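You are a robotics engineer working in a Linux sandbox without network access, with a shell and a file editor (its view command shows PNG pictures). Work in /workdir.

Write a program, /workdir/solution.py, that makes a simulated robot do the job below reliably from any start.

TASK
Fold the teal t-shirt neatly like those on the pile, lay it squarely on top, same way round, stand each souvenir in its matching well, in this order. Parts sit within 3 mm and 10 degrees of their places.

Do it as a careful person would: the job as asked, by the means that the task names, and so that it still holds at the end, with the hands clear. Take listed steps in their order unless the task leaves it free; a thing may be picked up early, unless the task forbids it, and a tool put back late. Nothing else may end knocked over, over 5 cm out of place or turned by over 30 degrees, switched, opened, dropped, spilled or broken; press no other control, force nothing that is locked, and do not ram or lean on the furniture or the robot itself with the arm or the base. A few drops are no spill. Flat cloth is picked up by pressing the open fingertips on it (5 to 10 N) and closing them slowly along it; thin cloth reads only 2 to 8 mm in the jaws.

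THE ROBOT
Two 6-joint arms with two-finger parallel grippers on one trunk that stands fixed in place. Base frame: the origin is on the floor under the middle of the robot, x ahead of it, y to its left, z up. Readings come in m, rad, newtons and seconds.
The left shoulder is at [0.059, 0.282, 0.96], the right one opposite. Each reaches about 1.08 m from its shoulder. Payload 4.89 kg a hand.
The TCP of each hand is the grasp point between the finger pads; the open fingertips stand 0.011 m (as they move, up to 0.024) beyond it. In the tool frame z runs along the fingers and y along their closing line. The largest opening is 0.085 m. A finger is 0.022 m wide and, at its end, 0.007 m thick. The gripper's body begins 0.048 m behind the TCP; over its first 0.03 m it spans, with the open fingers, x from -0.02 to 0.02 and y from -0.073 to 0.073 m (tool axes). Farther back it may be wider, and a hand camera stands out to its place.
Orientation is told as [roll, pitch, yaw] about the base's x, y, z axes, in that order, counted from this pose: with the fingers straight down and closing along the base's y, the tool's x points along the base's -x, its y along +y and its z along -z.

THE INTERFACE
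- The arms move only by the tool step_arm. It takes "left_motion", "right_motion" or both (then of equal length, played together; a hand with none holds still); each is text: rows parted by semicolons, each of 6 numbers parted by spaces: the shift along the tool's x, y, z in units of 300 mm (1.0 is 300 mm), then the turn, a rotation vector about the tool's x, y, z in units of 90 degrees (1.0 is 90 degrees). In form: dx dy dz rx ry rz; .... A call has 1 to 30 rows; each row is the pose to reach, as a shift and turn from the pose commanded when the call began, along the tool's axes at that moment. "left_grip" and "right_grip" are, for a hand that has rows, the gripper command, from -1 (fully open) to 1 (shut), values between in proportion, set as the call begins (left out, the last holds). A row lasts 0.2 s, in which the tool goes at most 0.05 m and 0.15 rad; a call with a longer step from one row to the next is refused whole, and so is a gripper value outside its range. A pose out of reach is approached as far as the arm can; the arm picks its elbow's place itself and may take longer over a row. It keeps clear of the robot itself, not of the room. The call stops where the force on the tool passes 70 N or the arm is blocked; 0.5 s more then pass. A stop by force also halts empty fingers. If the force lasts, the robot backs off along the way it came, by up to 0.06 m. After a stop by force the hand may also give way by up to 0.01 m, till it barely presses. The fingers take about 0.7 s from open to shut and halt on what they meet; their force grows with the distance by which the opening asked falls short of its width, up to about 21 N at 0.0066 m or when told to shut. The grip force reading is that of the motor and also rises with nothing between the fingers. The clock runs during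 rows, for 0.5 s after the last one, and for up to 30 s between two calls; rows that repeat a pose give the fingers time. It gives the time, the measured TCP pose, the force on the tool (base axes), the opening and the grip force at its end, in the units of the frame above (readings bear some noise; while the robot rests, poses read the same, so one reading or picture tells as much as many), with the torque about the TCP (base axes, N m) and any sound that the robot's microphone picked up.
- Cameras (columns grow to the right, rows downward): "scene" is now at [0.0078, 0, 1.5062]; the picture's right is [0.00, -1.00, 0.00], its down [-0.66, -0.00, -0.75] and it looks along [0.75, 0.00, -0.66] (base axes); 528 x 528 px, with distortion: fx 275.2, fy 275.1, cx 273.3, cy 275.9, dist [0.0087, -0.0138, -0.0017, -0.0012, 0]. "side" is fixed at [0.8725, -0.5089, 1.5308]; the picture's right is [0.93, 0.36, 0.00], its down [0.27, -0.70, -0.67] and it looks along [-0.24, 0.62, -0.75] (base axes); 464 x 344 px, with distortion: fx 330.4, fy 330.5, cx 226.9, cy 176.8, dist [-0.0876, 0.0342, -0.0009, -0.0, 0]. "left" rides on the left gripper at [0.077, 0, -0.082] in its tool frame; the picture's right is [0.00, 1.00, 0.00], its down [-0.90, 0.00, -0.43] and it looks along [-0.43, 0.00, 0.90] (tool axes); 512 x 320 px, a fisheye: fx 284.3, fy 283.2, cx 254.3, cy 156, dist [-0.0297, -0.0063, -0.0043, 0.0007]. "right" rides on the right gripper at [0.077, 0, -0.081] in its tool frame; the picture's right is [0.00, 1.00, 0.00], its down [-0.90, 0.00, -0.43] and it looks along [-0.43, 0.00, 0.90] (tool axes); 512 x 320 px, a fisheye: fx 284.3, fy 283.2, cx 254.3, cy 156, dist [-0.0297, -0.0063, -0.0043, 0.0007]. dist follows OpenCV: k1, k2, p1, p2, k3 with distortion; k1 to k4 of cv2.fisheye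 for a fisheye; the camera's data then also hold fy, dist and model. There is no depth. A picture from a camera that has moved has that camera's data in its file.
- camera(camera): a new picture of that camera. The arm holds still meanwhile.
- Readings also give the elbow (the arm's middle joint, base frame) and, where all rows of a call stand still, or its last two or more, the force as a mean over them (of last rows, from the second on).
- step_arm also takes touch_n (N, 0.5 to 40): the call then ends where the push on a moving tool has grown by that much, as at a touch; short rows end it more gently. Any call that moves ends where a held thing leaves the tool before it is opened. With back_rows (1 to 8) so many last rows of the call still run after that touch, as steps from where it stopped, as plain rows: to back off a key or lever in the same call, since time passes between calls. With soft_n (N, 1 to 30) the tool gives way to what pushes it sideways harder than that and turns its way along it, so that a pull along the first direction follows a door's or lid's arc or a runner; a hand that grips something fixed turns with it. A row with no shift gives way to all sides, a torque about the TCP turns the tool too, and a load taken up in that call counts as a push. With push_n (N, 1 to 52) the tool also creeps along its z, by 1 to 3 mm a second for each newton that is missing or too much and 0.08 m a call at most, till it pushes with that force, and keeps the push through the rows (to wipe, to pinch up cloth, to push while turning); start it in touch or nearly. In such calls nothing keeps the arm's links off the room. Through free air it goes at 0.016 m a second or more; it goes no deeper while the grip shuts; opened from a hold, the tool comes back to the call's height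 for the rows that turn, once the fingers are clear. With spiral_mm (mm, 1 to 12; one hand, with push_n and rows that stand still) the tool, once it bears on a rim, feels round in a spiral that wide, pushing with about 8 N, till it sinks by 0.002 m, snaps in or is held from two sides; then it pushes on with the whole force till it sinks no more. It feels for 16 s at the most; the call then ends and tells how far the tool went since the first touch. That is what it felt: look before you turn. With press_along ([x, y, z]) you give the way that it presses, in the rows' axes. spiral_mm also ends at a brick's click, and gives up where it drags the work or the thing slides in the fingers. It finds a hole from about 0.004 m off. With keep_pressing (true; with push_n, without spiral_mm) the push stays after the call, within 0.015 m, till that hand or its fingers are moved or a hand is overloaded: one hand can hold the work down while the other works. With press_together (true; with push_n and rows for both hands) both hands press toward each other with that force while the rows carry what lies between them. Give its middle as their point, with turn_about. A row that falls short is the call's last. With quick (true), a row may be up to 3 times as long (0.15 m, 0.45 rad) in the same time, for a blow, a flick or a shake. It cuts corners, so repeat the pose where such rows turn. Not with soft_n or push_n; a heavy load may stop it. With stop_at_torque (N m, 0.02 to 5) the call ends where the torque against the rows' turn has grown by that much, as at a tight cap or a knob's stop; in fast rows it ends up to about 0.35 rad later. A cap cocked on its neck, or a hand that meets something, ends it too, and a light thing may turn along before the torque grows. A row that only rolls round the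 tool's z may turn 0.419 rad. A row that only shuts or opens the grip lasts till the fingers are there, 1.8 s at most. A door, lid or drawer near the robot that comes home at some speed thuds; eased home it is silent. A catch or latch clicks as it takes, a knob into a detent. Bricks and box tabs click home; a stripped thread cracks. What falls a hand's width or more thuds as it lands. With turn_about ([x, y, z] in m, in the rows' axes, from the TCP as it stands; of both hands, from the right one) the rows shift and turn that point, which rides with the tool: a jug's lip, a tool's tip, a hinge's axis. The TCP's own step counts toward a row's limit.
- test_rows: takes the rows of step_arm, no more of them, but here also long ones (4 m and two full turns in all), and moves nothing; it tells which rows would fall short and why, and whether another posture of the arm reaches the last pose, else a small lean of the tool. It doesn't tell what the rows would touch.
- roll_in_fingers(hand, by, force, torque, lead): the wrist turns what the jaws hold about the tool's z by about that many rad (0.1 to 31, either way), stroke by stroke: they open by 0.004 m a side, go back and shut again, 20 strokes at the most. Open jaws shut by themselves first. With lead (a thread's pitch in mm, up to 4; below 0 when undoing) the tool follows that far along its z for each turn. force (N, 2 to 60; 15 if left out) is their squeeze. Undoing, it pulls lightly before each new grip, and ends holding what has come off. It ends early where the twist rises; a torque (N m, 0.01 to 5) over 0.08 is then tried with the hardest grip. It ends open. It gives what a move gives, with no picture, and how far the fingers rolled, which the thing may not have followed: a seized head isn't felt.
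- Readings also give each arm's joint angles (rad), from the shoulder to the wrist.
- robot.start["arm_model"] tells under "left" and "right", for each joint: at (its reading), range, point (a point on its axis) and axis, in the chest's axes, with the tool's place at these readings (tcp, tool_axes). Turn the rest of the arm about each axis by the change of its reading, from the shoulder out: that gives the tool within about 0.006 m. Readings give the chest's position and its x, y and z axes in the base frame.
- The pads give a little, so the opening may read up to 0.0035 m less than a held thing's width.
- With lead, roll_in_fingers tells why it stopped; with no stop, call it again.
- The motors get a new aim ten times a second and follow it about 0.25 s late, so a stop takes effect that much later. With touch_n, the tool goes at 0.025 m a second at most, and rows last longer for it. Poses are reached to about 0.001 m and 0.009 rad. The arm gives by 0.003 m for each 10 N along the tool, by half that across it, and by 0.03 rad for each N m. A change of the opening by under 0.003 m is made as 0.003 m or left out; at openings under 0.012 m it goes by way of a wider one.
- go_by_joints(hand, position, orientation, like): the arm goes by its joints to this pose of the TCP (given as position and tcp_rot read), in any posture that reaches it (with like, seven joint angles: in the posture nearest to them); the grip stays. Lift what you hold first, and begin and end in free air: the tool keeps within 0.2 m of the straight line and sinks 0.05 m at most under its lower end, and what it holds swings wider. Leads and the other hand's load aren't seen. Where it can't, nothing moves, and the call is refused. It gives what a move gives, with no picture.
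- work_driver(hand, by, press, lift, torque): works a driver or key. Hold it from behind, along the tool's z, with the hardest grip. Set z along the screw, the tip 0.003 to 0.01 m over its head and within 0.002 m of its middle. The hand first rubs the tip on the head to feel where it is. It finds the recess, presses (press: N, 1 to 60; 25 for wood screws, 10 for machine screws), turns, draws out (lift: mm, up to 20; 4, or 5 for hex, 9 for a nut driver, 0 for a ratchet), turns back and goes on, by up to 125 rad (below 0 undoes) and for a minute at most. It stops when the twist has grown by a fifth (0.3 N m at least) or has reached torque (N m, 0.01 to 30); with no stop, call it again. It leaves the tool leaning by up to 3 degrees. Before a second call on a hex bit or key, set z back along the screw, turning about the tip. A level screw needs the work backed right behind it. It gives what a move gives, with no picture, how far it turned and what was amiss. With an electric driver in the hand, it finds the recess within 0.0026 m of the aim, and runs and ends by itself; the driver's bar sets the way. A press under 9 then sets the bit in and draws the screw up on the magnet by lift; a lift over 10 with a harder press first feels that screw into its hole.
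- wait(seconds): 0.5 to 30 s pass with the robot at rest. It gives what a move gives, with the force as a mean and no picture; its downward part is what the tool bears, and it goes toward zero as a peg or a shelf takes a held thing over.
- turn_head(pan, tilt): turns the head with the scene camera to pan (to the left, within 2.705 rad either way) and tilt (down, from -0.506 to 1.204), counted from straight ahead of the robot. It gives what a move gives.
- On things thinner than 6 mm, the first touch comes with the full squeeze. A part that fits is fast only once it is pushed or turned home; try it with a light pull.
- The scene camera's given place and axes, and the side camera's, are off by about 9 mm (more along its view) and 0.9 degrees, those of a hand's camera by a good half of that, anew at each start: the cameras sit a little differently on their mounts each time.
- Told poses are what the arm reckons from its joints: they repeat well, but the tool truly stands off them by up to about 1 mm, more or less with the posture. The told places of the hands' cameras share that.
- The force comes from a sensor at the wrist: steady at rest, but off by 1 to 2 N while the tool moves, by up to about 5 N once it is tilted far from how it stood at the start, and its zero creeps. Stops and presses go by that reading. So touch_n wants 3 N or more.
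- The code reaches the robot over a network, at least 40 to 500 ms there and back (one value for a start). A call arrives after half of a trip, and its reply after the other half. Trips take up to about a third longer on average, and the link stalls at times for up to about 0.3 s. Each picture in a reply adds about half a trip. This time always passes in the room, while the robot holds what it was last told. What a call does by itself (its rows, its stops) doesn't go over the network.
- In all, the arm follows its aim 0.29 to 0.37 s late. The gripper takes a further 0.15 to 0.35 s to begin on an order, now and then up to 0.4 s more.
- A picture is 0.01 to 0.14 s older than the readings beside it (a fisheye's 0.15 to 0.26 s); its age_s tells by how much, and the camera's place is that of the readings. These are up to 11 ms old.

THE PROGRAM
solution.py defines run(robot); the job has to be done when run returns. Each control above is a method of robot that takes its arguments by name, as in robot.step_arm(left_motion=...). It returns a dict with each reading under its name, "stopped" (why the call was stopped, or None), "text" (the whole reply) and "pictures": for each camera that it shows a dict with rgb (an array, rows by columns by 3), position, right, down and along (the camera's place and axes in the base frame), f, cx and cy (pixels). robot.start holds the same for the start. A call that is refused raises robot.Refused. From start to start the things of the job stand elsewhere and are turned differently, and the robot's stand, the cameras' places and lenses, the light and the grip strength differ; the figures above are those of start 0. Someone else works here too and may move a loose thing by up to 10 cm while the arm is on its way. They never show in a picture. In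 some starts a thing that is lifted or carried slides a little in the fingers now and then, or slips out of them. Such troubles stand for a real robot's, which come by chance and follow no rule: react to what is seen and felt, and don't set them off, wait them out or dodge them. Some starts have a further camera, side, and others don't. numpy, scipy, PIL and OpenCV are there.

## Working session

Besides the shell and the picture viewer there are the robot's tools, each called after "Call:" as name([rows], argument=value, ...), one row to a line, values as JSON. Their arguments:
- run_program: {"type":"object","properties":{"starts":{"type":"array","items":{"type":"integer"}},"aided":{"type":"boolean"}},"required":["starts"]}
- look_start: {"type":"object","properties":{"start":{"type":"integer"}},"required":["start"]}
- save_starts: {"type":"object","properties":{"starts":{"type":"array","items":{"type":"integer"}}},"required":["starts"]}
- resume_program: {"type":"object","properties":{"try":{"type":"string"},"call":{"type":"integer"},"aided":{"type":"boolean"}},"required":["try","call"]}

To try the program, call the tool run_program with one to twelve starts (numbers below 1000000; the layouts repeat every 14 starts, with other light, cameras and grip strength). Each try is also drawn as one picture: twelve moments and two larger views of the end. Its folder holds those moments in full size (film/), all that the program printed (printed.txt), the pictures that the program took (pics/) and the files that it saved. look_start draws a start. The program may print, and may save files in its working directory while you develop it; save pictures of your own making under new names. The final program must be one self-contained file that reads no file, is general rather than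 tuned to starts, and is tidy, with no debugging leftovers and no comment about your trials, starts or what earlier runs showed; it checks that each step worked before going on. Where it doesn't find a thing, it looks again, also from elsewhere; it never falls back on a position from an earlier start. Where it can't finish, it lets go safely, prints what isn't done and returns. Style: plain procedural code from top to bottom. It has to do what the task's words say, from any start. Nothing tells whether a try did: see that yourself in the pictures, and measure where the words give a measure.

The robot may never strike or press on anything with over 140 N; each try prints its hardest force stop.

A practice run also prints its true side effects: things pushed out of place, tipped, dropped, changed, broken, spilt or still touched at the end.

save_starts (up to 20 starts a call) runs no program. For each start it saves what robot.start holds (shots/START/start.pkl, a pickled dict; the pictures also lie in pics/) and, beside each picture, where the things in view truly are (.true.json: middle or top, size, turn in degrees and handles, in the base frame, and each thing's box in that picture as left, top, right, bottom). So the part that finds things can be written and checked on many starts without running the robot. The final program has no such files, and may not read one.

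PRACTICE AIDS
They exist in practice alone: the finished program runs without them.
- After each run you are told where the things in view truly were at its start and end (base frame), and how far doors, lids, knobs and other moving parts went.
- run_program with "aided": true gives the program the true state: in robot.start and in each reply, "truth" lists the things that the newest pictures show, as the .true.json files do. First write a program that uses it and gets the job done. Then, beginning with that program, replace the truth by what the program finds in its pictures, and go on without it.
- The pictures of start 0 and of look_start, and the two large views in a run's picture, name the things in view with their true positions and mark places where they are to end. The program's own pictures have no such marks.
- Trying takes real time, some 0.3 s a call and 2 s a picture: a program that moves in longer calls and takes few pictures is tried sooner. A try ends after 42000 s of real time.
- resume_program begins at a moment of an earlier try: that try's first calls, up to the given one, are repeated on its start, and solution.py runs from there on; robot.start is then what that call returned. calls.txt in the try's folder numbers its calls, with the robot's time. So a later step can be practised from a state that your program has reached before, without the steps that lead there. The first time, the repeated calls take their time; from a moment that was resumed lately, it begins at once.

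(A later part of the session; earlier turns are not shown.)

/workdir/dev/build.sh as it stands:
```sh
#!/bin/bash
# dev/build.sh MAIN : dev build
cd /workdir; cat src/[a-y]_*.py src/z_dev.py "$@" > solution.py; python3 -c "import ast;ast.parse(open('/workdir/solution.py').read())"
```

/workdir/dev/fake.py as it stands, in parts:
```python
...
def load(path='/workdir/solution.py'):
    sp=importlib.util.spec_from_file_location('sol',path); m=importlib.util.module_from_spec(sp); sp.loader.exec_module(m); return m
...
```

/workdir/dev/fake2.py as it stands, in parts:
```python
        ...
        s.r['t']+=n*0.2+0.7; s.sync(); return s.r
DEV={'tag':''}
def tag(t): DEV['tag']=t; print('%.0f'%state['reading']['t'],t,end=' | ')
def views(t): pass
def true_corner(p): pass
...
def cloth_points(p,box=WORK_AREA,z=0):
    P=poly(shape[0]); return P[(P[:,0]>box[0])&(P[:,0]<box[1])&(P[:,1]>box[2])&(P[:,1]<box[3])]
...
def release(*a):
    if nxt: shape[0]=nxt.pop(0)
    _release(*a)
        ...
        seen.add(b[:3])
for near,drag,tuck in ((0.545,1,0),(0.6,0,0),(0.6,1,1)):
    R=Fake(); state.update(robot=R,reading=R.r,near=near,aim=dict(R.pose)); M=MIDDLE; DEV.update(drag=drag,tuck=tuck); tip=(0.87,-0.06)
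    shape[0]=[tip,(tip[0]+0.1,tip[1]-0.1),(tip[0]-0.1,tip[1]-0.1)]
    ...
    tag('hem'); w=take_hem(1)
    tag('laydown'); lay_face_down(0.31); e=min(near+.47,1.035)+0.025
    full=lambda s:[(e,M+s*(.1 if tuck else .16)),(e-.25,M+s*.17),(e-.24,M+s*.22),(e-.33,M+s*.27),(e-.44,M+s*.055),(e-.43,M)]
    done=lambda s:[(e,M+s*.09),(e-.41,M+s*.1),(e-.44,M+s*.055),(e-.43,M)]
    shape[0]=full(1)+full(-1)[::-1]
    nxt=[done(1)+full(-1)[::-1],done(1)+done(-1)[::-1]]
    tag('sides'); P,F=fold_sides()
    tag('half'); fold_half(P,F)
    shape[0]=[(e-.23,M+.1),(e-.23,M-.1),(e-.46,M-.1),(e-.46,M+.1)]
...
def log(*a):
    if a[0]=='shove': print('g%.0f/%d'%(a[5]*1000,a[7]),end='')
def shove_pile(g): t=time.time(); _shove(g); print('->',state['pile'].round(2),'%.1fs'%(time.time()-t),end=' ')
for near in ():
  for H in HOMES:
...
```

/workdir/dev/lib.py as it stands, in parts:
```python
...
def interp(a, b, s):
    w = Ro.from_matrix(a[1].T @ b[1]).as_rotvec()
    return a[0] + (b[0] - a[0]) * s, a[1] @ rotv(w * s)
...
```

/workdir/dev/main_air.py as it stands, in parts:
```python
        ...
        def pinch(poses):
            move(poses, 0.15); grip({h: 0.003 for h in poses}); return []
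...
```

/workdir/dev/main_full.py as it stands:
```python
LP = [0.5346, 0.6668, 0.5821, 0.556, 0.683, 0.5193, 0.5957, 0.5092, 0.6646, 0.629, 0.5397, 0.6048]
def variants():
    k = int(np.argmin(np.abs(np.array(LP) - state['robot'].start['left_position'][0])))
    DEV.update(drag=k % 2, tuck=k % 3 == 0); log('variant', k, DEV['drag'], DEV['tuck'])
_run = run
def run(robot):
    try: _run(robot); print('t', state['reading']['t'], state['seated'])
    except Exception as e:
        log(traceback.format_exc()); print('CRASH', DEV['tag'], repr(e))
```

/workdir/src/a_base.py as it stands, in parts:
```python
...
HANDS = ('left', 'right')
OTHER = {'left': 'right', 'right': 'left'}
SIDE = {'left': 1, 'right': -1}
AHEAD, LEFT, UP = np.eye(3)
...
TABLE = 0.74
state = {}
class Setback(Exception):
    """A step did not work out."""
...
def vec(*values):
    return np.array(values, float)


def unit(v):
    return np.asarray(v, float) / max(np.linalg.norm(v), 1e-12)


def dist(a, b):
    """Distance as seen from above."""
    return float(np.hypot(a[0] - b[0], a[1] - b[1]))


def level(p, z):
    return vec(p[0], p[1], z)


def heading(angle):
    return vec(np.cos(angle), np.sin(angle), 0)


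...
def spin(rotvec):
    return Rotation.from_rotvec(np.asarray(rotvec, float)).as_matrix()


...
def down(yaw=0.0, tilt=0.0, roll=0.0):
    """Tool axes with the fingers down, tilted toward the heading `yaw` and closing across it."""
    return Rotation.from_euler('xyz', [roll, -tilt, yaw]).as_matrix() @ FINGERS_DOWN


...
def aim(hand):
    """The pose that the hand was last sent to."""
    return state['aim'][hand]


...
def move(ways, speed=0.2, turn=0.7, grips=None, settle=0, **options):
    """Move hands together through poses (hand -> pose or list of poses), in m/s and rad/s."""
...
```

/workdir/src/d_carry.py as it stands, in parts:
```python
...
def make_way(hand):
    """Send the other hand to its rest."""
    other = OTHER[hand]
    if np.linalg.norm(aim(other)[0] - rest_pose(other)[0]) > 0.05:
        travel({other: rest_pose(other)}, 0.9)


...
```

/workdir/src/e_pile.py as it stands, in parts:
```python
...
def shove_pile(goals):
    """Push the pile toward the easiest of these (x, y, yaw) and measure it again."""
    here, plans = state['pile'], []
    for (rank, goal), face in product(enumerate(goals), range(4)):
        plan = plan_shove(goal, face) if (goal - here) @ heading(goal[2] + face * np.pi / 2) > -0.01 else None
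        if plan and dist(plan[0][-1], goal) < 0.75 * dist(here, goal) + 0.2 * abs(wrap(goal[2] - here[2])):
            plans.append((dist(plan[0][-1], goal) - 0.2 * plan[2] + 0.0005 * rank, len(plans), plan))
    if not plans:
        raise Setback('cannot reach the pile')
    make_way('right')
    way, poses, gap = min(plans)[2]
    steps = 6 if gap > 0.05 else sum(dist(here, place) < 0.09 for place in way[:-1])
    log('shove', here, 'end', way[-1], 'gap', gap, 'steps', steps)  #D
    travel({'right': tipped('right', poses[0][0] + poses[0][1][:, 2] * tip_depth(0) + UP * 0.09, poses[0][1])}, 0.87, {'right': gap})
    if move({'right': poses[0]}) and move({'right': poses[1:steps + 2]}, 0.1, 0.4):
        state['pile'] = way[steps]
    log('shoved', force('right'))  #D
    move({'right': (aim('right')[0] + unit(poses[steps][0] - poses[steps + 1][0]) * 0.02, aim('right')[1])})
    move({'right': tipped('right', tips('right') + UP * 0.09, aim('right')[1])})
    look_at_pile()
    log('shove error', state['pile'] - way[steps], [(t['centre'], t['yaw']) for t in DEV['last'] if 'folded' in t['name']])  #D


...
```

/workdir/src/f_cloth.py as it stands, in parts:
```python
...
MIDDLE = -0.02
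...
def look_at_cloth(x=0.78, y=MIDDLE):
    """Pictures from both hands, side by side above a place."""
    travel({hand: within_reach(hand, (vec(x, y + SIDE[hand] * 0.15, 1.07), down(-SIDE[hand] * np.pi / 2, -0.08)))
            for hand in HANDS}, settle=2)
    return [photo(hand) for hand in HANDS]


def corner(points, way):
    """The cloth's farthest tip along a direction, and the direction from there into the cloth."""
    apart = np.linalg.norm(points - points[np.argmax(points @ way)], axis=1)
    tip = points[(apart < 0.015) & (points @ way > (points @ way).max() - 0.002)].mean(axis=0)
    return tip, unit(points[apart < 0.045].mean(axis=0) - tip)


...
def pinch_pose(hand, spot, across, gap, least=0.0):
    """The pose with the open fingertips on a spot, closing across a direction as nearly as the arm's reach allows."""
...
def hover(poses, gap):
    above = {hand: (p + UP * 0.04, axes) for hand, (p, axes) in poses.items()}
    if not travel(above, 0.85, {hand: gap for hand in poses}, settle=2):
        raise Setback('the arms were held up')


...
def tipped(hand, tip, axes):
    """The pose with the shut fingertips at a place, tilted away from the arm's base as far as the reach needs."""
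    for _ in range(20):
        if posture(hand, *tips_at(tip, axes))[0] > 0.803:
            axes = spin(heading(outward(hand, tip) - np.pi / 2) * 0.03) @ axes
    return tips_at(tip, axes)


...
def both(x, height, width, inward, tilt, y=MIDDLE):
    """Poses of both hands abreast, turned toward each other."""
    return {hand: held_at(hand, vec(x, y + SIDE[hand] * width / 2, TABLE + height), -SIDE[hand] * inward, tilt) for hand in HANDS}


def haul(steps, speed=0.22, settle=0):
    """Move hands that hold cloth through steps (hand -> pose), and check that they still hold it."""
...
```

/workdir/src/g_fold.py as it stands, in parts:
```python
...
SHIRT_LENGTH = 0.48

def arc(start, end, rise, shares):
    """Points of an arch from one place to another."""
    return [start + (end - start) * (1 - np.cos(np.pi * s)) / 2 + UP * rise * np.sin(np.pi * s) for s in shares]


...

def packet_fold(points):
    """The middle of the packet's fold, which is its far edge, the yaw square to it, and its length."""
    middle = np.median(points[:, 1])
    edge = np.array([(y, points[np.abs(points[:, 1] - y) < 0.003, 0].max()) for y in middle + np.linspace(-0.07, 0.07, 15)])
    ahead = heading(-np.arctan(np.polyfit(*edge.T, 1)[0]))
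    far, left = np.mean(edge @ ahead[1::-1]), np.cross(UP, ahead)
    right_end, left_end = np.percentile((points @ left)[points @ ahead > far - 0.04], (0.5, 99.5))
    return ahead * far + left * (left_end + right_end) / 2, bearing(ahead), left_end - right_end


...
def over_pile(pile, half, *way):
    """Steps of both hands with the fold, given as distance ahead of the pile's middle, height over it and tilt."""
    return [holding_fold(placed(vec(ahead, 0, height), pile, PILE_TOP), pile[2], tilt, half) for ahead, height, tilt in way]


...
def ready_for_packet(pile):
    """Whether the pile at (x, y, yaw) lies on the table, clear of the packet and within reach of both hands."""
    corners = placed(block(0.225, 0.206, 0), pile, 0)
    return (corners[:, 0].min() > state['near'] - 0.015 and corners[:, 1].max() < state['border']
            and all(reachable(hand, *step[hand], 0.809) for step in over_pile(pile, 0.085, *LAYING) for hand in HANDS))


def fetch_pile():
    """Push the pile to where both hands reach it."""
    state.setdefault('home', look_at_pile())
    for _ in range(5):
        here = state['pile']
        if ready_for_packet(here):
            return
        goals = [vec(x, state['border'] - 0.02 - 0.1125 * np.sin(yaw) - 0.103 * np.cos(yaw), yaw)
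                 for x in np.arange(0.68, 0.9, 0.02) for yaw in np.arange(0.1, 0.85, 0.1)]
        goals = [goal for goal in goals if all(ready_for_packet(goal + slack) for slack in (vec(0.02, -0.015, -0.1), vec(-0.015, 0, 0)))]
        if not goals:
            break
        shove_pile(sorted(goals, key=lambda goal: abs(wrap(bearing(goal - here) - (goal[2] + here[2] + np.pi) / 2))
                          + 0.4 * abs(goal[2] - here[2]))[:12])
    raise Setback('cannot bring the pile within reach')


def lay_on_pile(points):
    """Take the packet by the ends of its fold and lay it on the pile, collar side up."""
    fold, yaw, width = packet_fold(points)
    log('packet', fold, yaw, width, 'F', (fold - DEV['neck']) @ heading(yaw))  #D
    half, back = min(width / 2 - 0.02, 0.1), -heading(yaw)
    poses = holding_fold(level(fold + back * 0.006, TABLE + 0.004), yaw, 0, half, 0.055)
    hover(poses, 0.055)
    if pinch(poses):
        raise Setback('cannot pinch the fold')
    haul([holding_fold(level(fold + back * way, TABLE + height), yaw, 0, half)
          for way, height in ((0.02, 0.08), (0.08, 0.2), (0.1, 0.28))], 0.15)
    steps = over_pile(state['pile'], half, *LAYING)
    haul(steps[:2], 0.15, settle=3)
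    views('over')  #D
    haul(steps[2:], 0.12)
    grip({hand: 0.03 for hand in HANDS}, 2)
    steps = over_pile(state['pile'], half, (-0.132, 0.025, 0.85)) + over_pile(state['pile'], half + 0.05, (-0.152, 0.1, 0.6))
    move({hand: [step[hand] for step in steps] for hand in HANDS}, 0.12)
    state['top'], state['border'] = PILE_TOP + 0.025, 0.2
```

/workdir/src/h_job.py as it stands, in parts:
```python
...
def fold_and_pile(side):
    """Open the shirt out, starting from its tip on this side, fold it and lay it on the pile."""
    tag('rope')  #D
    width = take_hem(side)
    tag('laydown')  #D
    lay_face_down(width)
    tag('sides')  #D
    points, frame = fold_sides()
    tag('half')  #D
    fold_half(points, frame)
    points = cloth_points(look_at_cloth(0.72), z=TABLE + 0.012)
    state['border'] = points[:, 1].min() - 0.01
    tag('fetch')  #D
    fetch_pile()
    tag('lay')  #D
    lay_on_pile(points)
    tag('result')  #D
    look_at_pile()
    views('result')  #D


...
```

```bash
cd /workdir && python3 - <<'E'
s=open('src/g_fold.py').read()
a=s.index('def arc('); b=s.index('def packet_fold(')
new='''def swing(start, end, rise):
    """Points that carry a flap from one place to another: up in a quarter circle, across and gently down."""
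    way, rise = unit(level(end - start, 0)), min(rise, dist(start, end) / 2)
    climb = [start + (way * (1 - np.cos(angle)) + UP * np.sin(angle)) * rise for angle in np.radians([30, 60, 90])]
    return climb + [level(end - way * rise, start[2] + rise), end]


def lay_face_down(width):
    """Draw the shirt, held by its hem, over the table's edge, so that it lies on its face with the collar toward the robot."""
    near = state['near']
    end = near + SHIRT_LENGTH - 0.035
    haul([both(near - 0.07, height, width, 0.5, 0.6) for height in (0.53, 0.36)], settle=2)
    way = (near + 0.12, 0.3, 0.6), (end - 0.13, 0.14, 0.45), (end, 0.03, 0.3), (end, 0.014, 0.3)
    haul([both(x, height, width, 0.5, tilt) for x, height, tilt in way], 0.2)
    release(HANDS)


def find_neck(points, along):
    """The middle between the two peaks of the neck, at the end of the cloth from which `along` leads away."""
    left = np.cross(UP, along)
    up, aside = points @ along, points @ left
    places = np.arange(aside.min(), aside.max(), 0.002)
    edge = np.array([up[np.abs(aside - place) < 0.002].min(initial=2.0) for place in places])
    offsets, fits = np.arange(-0.072, 0.073, 0.002), []
    for middle, half, slope in product(places[edge < up.min() + 0.03], (0.046, 0.051, 0.056), np.arange(-0.2, 0.21, 0.04)):
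        neckline = np.interp(np.abs(offsets) - half, (-0.05, -0.02, 0, 0.013, 0.03), (0.008, 0.006, 0, 0.013, 0.022))
        rest = np.interp(middle + offsets, places, edge, 2.0, 2.0) - neckline - slope * offsets
        fits.append((np.minimum(np.abs(rest - np.median(rest)), 0.008).mean(), middle, np.median(rest)))
    _, middle, end = min(fits)
    return along * end + left * middle


def shirt_axis(points):
    """The direction from the neck to the hem of the shirt that lies spread out."""
    far = np.percentile(points[:, 0], 99)
    rows = [points[np.abs(points[:, 0] - far + back) < 0.004] for back in np.arange(0.05, 0.23, 0.02)]
    middles = [vec(row[:, 0].mean(), (row[:, 1].min() + row[:, 1].max()) / 2, 0) for row in rows if len(row)]
    return unit(vec(1, np.polyfit(*np.array(middles + [find_neck(points, AHEAD)] * 3).T[:2], 1)[0], 0))


def turn_in(spots, ends, outwards, gap):
    """Pinch one side of the shirt at spots (hand -> place) and swing it inward to the given ends."""
    side = np.sign(outwards[1])
    poses = {hand: pinch_pose(hand, spot, heading(-side * 0.55), gap, 0.4) if SIDE[hand] == side
             else pinch_pose(hand, spot, heading(side * 0.7), gap, 0.56) for hand, spot in spots.items()}
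    if len(spots) == 1:
        make_way(*spots)
    # The hand from the other side comes in low, under its partner's forearm.
    hover({hand: (p + (UP * 0.035 - outwards * 0.18) * (SIDE[hand] != side), axes) for hand, (p, axes) in poses.items()}, gap)
    move({hand: (p + UP * 0.04, axes) for hand, (p, axes) in poses.items()}, settle=2)
    missed = pinch(poses)
    if not missed:
        steps = [{} for _ in range(5)]
        for hand, spot in spots.items():
            way = swing(level(spot, TABLE + 0.004), level(ends[hand], TABLE + 0.016), 0.06)
            for step, tip, share in zip(steps, way, (0.4, 0.8, 1, 1, 1)):
                step[hand] = tipped(hand, tip, spin(np.cross(UP, outwards) * 0.25 * share * (SIDE[hand] == side)) @ poses[hand][1])
        haul(steps, 0.15)
    release(spots, 0.03)
    for hand in spots:
        if SIDE[hand] != side:
            move({hand: (vec(0.74, MIDDLE - side * 0.15, 0.9), aim(hand)[1])}, 0.35)
    return not missed


def fold_side(points, neck, along, hand, bite, gap):
    """Turn one side of the shirt in: that side's hand takes the hem's corner, the other one the sleeve."""
    outwards = np.cross(UP, along) * SIDE[hand]
    up, out = (points - neck) @ along, (points - neck) @ outwards
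    tip, inward = corner(points[up < 0.27], outwards)
    spots = {OTHER[hand]: tip + inward * (bite + 0.006)}
    if out[up > 0.33].max() > 0.125:
        height = up[out > out[up > up.max() - 0.08].max() - 0.04].max() - 0.035
        spots[hand] = neck + along * height + outwards * (out[np.abs(up - height) < 0.01].max() - bite)
    ends = {}
    for holder, spot in spots.items():
        line, pull = (0.1 - bite, 0) if holder == hand else (0.122 - bite / 2, 0.015)
        ends[holder] = spot - outwards * 2 * ((spot - neck) @ outwards - line) - along * pull
    log('side', hand, {h: np.round([(s - neck) @ along, (s - neck) @ outwards, (ends[h] - neck) @ outwards], 3).tolist() for h, s in spots.items()})  #D
    return turn_in(spots, ends, outwards, gap)


def fold_sides():
    """Turn both sides in, so that the shirt becomes a strip. Returns the places that it covers, its neck and its axis."""
    points = cloth_points(look_at_cloth())
    along, bite, gap = shirt_axis(points), 0.014, 0.045
    if DEV['small']: bite, gap = 0.003, 0.03  #D
    for turns in range(5):
        neck = find_neck(points, along)
        up, aside = (points - neck) @ along, (points - neck) @ np.cross(UP, along)
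        hand = max(HANDS, key=lambda hand: (aside * SIDE[hand]).max())
        log('frame', neck, along, 'length', up.max(), 'widths', [[int(1000 * f(aside[np.abs(up - u) < 0.005])) for f in (np.min, np.max)] for u in (0.06, 0.14, 0.22, 0.3, 0.37)])  #D
        if np.abs(aside).max() < 0.135 or turns == 4:
            break
        if not fold_side(points, neck, along, hand, bite, gap):
            bite, gap = bite + 0.004, gap + 0.006
        points = cloth_points(look_at_cloth(), z=TABLE + 0.008)
    return points, neck, along


def fold_half(points, neck, along):
    """Bring the strip's hem over to the collar."""
    left = np.cross(UP, along)
    up, aside = (points - neck) @ along, (points - neck) @ left
    short, inside, gap, turn = 0.04, 0.015, 0.045, 0.37
    if DEV['diagonal']: short, inside, gap, turn = 0.032, 0.022, 0.04, 0.9  #D
    height = min(np.percentile(up, 99.5) - short, (1.02 - neck[0]) / along[0])
    row = aside[np.abs(up - height) < 0.01]
    spots = {hand: neck + along * height + left * SIDE[hand] * ((row * SIDE[hand]).max() - inside) for hand in HANDS}
    poses = {hand: pinch_pose(hand, spot, heading(-SIDE[hand] * turn), gap, 0.4) for hand, spot in spots.items()}
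    log('half', neck, along, 'length', up.max(), height, row.min(), row.max(), [pose[1][:, 2].round(2).tolist() for pose in poses.values()])  #D
    hover(poses, gap)
    if pinch(poses):
        raise Setback('cannot pinch the hem')
    shift = -along * 2 * (height - 0.24) - left * (row.max() + row.min()) / 2
    ways = {hand: swing(level(spot, TABLE + 0.008), level(spot + shift, TABLE + 0.03), 0.075) for hand, spot in spots.items()}
    haul([{hand: tipped(hand, ways[hand][k], poses[hand][1]) for hand in HANDS} for k in range(5)], 0.16)
    release(HANDS, 0.03)


'''
s=s[:a]+new+s[b:]
s=s.replace('''    log('packet', fold, yaw, width, 'F', (fold - DEV['neck']) @ heading(yaw))  #D
''','''    log('packet', fold, yaw, width, 'neck', spin(-UP * yaw) @ (find_neck(points, heading(yaw)) - fold))  #D
''')
s=s.replace('''(0.1, 0.28))], 0.15)
''','''(0.1, 0.28))], 0.15)
    views('hang')  #D
''')
s=s.replace('''    haul(steps[:2], 0.15, settle=3)
    views('over')  #D
''','''    haul(steps[:2], 0.15, settle=5)
''')
s=s.replace("vec(ahead, 0, height)","vec(ahead, 0.005, height)")
a=s.index("        goals = [vec(x, state['border']"); b=s.index("        if not goals:")
s=s[:a]+'''        goals = [vec(x, state['border'] - gap - 0.1125 * np.sin(yaw) - 0.103 * np.cos(yaw), yaw)
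                 for x, gap, yaw in product(np.arange(0.7, 0.87, 0.02), (0.022, 0.04), np.arange(0.0, 0.6, 0.1))]
        goals = [goal for goal in goals if all(ready_for_packet(goal + slack) for slack in (vec(0.012, -0.01, 0), vec(-0.025, 0.008, 0.13)))]
'''+s[b:]
s=s.replace("+ 0.4 * abs(goal[2] - here[2]))[:12])","+ 0.08 * abs(goal[2] - here[2]) / dist(goal, here))[:12])")
open('src/g_fold.py','w').write(s)
s=open('src/h_job.py').read()
s=s.replace("points, frame = fold_sides()","strip = fold_sides()").replace("fold_half(points, frame)","fold_half(*strip)")
open('src/h_job.py','w').write(s)
s=open('src/e_pile.py').read()
s=s.replace("if move({'right': poses[0]}) and move(","if move({'right': (poses[0][0] + UP * 0.055, poses[0][1])}) and move({'right': poses[0]}, 0.05) and move(")
open('src/e_pile.py','w').write(s)
s=open('dev/fake2.py').read()
s=s.replace("for near,drag,tuck in ((0.545,1,0),(0.6,0,0),(0.6,1,1)):","tuck=0\nfor near,small,diag in ((0.545,1,0),(0.545,0,1),(0.6,0,0),(0.6,1,1)):").replace("DEV.update(drag=drag,tuck=tuck)","DEV.update(small=small,diagonal=diag)")
s=s.replace("e=min(near+.47,1.035)+0.025","e=near+.445+0.035").replace("P,F=fold_sides()","F=fold_sides()").replace("fold_half(P,F)","fold_half(*F)").replace("(e,M+s*.09),","(e,M+s*.08),")
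s=s.replace("for near in ():","for near in eval(sys.argv[1]) if len(sys.argv)>1 else ():")
s=s.replace("DEV={'tag':''}","DEV={'tag':''}\ndef log(*a):\n    if a[0] in ('half',): print(a[-1],end=' ')")
open('dev/fake2.py','w').write(s)
E
sed -n '/^def shove_pile/,/^def return/p' src/e_pile.py | grep -n "if move"; python3 dev/fake2.py 2>&1 | cut -c1-260 | sed 's/np.float64//g'
```

```text
15:    if move({'right': (poses[0][0] + UP * 0.055, poses[0][1])}) and move({'right': poses[0]}, 0.05) and move({'right': poses[1:steps + 2]}, 0.1, 0.4):
0 hem | 88 laydown | 97 sides | 136 half | [[0.36, -0.14, -0.92], [0.36, 0.14, -0.92]] 150 fetch | [ 0.8199 -0.2834  0.3   ]167 lay | 188 return | 207 end | 
   (135.6, 'half', 'close', (0.018), 5, 9, array([0.98, 0.05, 0.85]), array([ 0.98, -0.09,  0.85]))
   (138.1, 'half', 'close', (0.018), 0, 4, array([0.98, 0.05, 0.78]), array([ 0.98, -0.09,  0.78]))
0 hem | 88 laydown | 97 sides | 136 half | [[0.29, -0.36, -0.89], [0.24, 0.31, -0.92]] 150 fetch | [ 0.8199 -0.2834  0.3   ]167 lay | 188 return | 206 end | 
0 hem | 86 laydown | 95 sides | 133 half | [[0.5, -0.19, -0.85], [0.43, 0.17, -0.89]] 148 fetch | [ 0.8199 -0.2834  0.3   ]164 lay | 186 return | 204 end | 
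0 hem | 86 laydown | 95 sides | 133 half | [[0.39, -0.49, -0.78], [0.35, 0.44, -0.83]] 147 fetch | [ 0.8199 -0.2834  0.3   ]164 lay | 185 return | 204 end | 
```

```bash
cd /workdir && python3 - <<'E'
s=open('src/e_pile.py').read()
s=s.replace("""    if move({'right': (poses[0][0] + UP * 0.055, poses[0][1])}) and move({'right': poses[0]}, 0.05) and move({'right': poses[1:steps + 2]}, 0.1, 0.4):
""","""    move({'right': (poses[0][0] + UP * 0.07, poses[0][1])})
    if move({'right': poses[0]}, touch_n=10) and move({'right': poses[1:steps + 2]}, 0.1, 0.4):
""")
open('src/e_pile.py','w').write(s)
s=open('src/g_fold.py').read()
s=s.replace("short, inside, gap, turn = 0.04, 0.015, 0.045, 0.37","short, inside, gap, turn = 0.04, 0.008, 0.036, 0.6")
s=s.replace("short, inside, gap, turn = 0.032, 0.022, 0.04, 0.9","short, inside, gap, turn = 0.032, 0.024, 0.04, np.interp(neck[0], (0.58, 0.63), (1.25, 0.9))")
open('src/g_fold.py','w').write(s)
s=open('dev/main_full.py').read()
s=s.replace("DEV.update(drag=k % 2, tuck=k % 3 == 0); log('variant', k, DEV['drag'], DEV['tuck'])","DEV.update(small=k % 2, diagonal=k % 4 > 1); log('variant', k, DEV['small'], DEV['diagonal'])")
open('dev/main_full.py','w').write(s)
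E
sed -i 's/(e,M+s\*.08),/(e,M+s*.07),/' dev/fake2.py; python3 dev/fake2.py '(0.55,0.6)' 2>&1 | cut -c1-260 | sed 's/np.float64//g'
```

```text
0 hem | 88 laydown | 97 sides | 136 half | [[0.32, -0.22, -0.92], [0.32, 0.22, -0.92]] 150 fetch | [ 0.8199 -0.2834  0.3   ]166 lay | 187 return | 205 end | 
0 hem | 88 laydown | 97 sides | 136 half | [[0.21, -0.59, -0.78], [0.19, 0.53, -0.83]] 150 fetch | [ 0.8199 -0.2834  0.3   ]166 lay | 187 return | 205 end | 
0 hem | 86 laydown | 95 sides | 133 half | [[0.44, -0.3, -0.85], [0.38, 0.26, -0.89]] 147 fetch | [ 0.8199 -0.2834  0.3   ]163 lay | 185 return | 202 end | 
0 hem | 86 laydown | 95 sides | 133 half | [[0.39, -0.49, -0.78], [0.35, 0.44, -0.83]] 147 fetch | [ 0.8199 -0.2834  0.3   ]163 lay | 184 return | 202 end | 
0.55 (0.887, -0.507, -0.57) g85/6-> [ 0.8  -0.31  0.5 ] 0.4s | back g85/6-> [ 0.89 -0.51 -0.57] 0.1s 
0.55 (0.829, -0.613, -0.24) g85/6-> [ 0.8 -0.3  0.4] 0.2s | back g85/6-> [ 0.83 -0.61 -0.24] 0.1s 
0.55 (0.847, -0.614, 0.445) g60/6-> [ 0.74 -0.29  0.3 ] 0.6s | back g85/6-> [ 0.85 -0.61  0.44] 0.1s 
   (4.8, 'end', 'right', [0.899, -0.745, 0.835], [0.815, 1.403, 1.432, -2.584, 1.083])
0.55 (0.781, -0.616, 0.15) g85/6-> [ 0.74 -0.29  0.1 ] 0.4s | back g85/6-> [ 0.78 -0.62  0.15] 0.1s 
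0.55 (0.856, -0.576, 0.12) g85/6-> [ 0.8  -0.29  0.2 ] 0.3s | back g85/6-> [ 0.86 -0.58  0.12] 0.1s 
0.55 (0.857, -0.638, 0.3) g40/2-> [ 0.82 -0.53  0.3 ] 0.6s g85/6-> [ 0.76 -0.31  0.3 ] 0.4s | back g85/6-> [ 0.86 -0.64  0.3 ] 0.1s 
0.55 (0.834, -0.52, -0.47) g85/6-> [ 0.8  -0.31  0.5 ] 0.3s | back g85/6-> [ 0.83 -0.52 -0.47] 0.1s 
0.55 (0.75, -0.737, 0.17) g85/6-> [ 0.7  -0.29  0.1 ] 0.4s | back g85/6-> [ 0.75 -0.74  0.17] 0.1s 
0.55 (0.748, -0.53, 0.2) g85/6-> [ 0.7  -0.29  0.2 ] 0.2s | back g85/6-> [ 0.75 -0.53  0.2 ] 0.1s 
0.55 (0.854, -0.491, 0.55) g85/6-> [ 0.76 -0.32  0.5 ] 0.4s | back g85/6-> [ 0.85 -0.49  0.55] 0.1s 
0.55 (0.873, -0.62, 0.21) g60/6-> [ 0.8  -0.29  0.2 ] 0.5s | back g85/6-> [ 0.87 -0.62  0.21] 0.2s 
0.55 (0.81, -0.707, 0.21) g85/6-> [ 0.72 -0.29  0.2 ] 0.4s | back g85/6-> [ 0.81 -0.71  0.21] 0.2s 
0.55 (0.858, -0.604, -0.4) g85/6-> [ 0.8  -0.31  0.5 ] 0.3s | back g85/6-> [ 0.86 -0.6  -0.4 ] 0.1s 
0.55 (0.769, -0.628, 0.19) g85/6-> [ 0.7  -0.29  0.2 ] 0.3s | back g85/6-> [ 0.77 -0.63  0.19] 0.1s 
0.55 (0.92, -0.6, 0) g25/2-> [ 0.9  -0.5   0.17] 0.6s g60/6-> [ 0.8  -0.29  0.2 ] 0.5s | back g85/6-> [ 0.92 -0.6   0.  ] 0.1s 
0.55 (0.9, -0.7, 0.4) cannot reach the pile
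0.6 (0.887, -0.507, -0.57) g85/6-> [ 0.8  -0.31  0.5 ] 0.4s | back g85/6-> [ 0.89 -0.51 -0.57] 0.1s 
0.6 (0.829, -0.613, -0.24) g85/6-> [ 0.8 -0.3  0.4] 0.2s | back g85/6-> [ 0.83 -0.61 -0.24] 0.1s 
0.6 (0.847, -0.614, 0.445) g60/6-> [ 0.76 -0.29  0.1 ] 0.5s | back g85/6-> [ 0.85 -0.61  0.44] 0.1s 
   (4.8, 'end', 'right', [0.898, -0.745, 0.835], [0.815, 1.409, 1.432, -2.585, 1.083])
0.6 (0.781, -0.616, 0.15) g85/6-> [ 0.76 -0.28  0.  ] 0.3s | back g85/6-> [ 0.78 -0.62  0.15] 0.1s 
0.6 (0.856, -0.576, 0.12) g85/6-> [ 0.8  -0.29  0.2 ] 0.3s | back g85/6-> [ 0.86 -0.58  0.12] 0.1s 
0.6 (0.857, -0.638, 0.3) g60/6-> [ 0.78 -0.29  0.2 ] 0.6s | back g85/6-> [ 0.86 -0.64  0.3 ] 0.2s 
   (4.8, 'end', 'right', [0.892, -0.774, 0.835], [0.815, 1.42, 1.423, -2.473, 1.081])
0.6 (0.834, -0.52, -0.47) g85/6-> [ 0.8  -0.31  0.5 ] 0.3s | back g85/6-> [ 0.83 -0.52 -0.47] 0.1s 
0.6 (0.75, -0.737, 0.17) g85/6-> [ 0.74 -0.26  0.  ] 0.3s | back g85/6-> [ 0.75 -0.74  0.17] 0.1s 
0.6 (0.748, -0.53, 0.2) g85/6-> [ 0.74 -0.26 -0.  ] 0.2s | back g85/6-> [ 0.75 -0.53  0.2 ] 0.1s 
0.6 (0.854, -0.491, 0.55) g85/6-> [ 0.76 -0.3   0.4 ] 0.4s | back g85/6-> [ 0.85 -0.49  0.55] 0.1s 
0.6 (0.873, -0.62, 0.21) g60/6-> [ 0.8  -0.29  0.2 ] 0.5s | back g85/6-> [ 0.87 -0.62  0.21] 0.1s 
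0.6 (0.81, -0.707, 0.21) g85/6-> [ 0.76 -0.26 -0.  ] 0.4s | back g85/6-> [ 0.81 -0.71  0.21] 0.1s 
0.6 (0.858, -0.604, -0.4) g85/6-> [ 0.8  -0.31  0.5 ] 0.3s | back g85/6-> [ 0.86 -0.6  -0.4 ] 0.1s 
0.6 (0.769, -0.628, 0.19) g85/6-> [ 0.74 -0.28  0.  ] 0.2s | back g85/6-> [ 0.77 -0.63  0.19] 0.1s 
0.6 (0.92, -0.6, 0) g25/2-> [ 0.9  -0.5   0.17] 0.6s g60/6-> [ 0.8  -0.29  0.2 ] 0.5s | back g85/6-> [ 0.92 -0.6   0.  ] 0.1s 
0.6 (0.9, -0.7, 0.4) cannot reach the pile
```

```bash
cd /workdir && python3 - <<'E'
s=open('src/e_pile.py').read()
s=s.replace("""    move({'right': (poses[0][0] + UP * 0.07, poses[0][1])})
    if move({'right': poses[0]}, touch_n=10)""","""    if move({'right': poses[0]}, 0.05, touch_n=10)""")
open('src/e_pile.py','w').write(s)
E
python3 - <<'E'
import pickle,glob
for k in range(28):
    f=glob.glob('/workdir/shots/%d/start.pkl'%k)
    if f: print(k, round(pickle.load(open(f[0],'rb'))['left_position'][0],4), end='; ')
E
python3 dev/fake2.py 2>&1 | cut -c1-200 | head -5; dev/build.sh dev/main_full.py
```

```text
0 0.5346; 1 0.6668; 2 0.5821; 3 0.556; 4 0.683; 5 0.5193; 6 0.5957; 7 0.5092; 8 0.6646; 9 0.629; 10 0.5397; 11 0.6048; 12 0.5083; 13 0.6633; 0 hem | 88 laydown | 97 sides | 136 half | [[0.32, -0.22, -0.92], [0.32, 0.22, -0.92]] 150 fetch | [ 0.8199 -0.2834  0.3   ]167 lay | 188 return | 206 end | 
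0 hem | 88 laydown | 97 sides | 136 half | [[0.21, -0.59, -0.78], [0.19, 0.53, -0.83]] 150 fetch | [ 0.8199 -0.2834  0.3   ]166 lay | 187 return | 206 end | 
0 hem | 86 laydown | 95 sides | 133 half | [[0.44, -0.3, -0.85], [0.38, 0.26, -0.89]] 147 fetch | [ 0.8199 -0.2834  0.3   ]164 lay | 185 return | 203 end | 
0 hem | 86 laydown | 95 sides | 133 half | [[0.39, -0.49, -0.78], [0.35, 0.44, -0.83]] 147 fetch | [ 0.8199 -0.2834  0.3   ]163 lay | 185 return | 203 end | 
```

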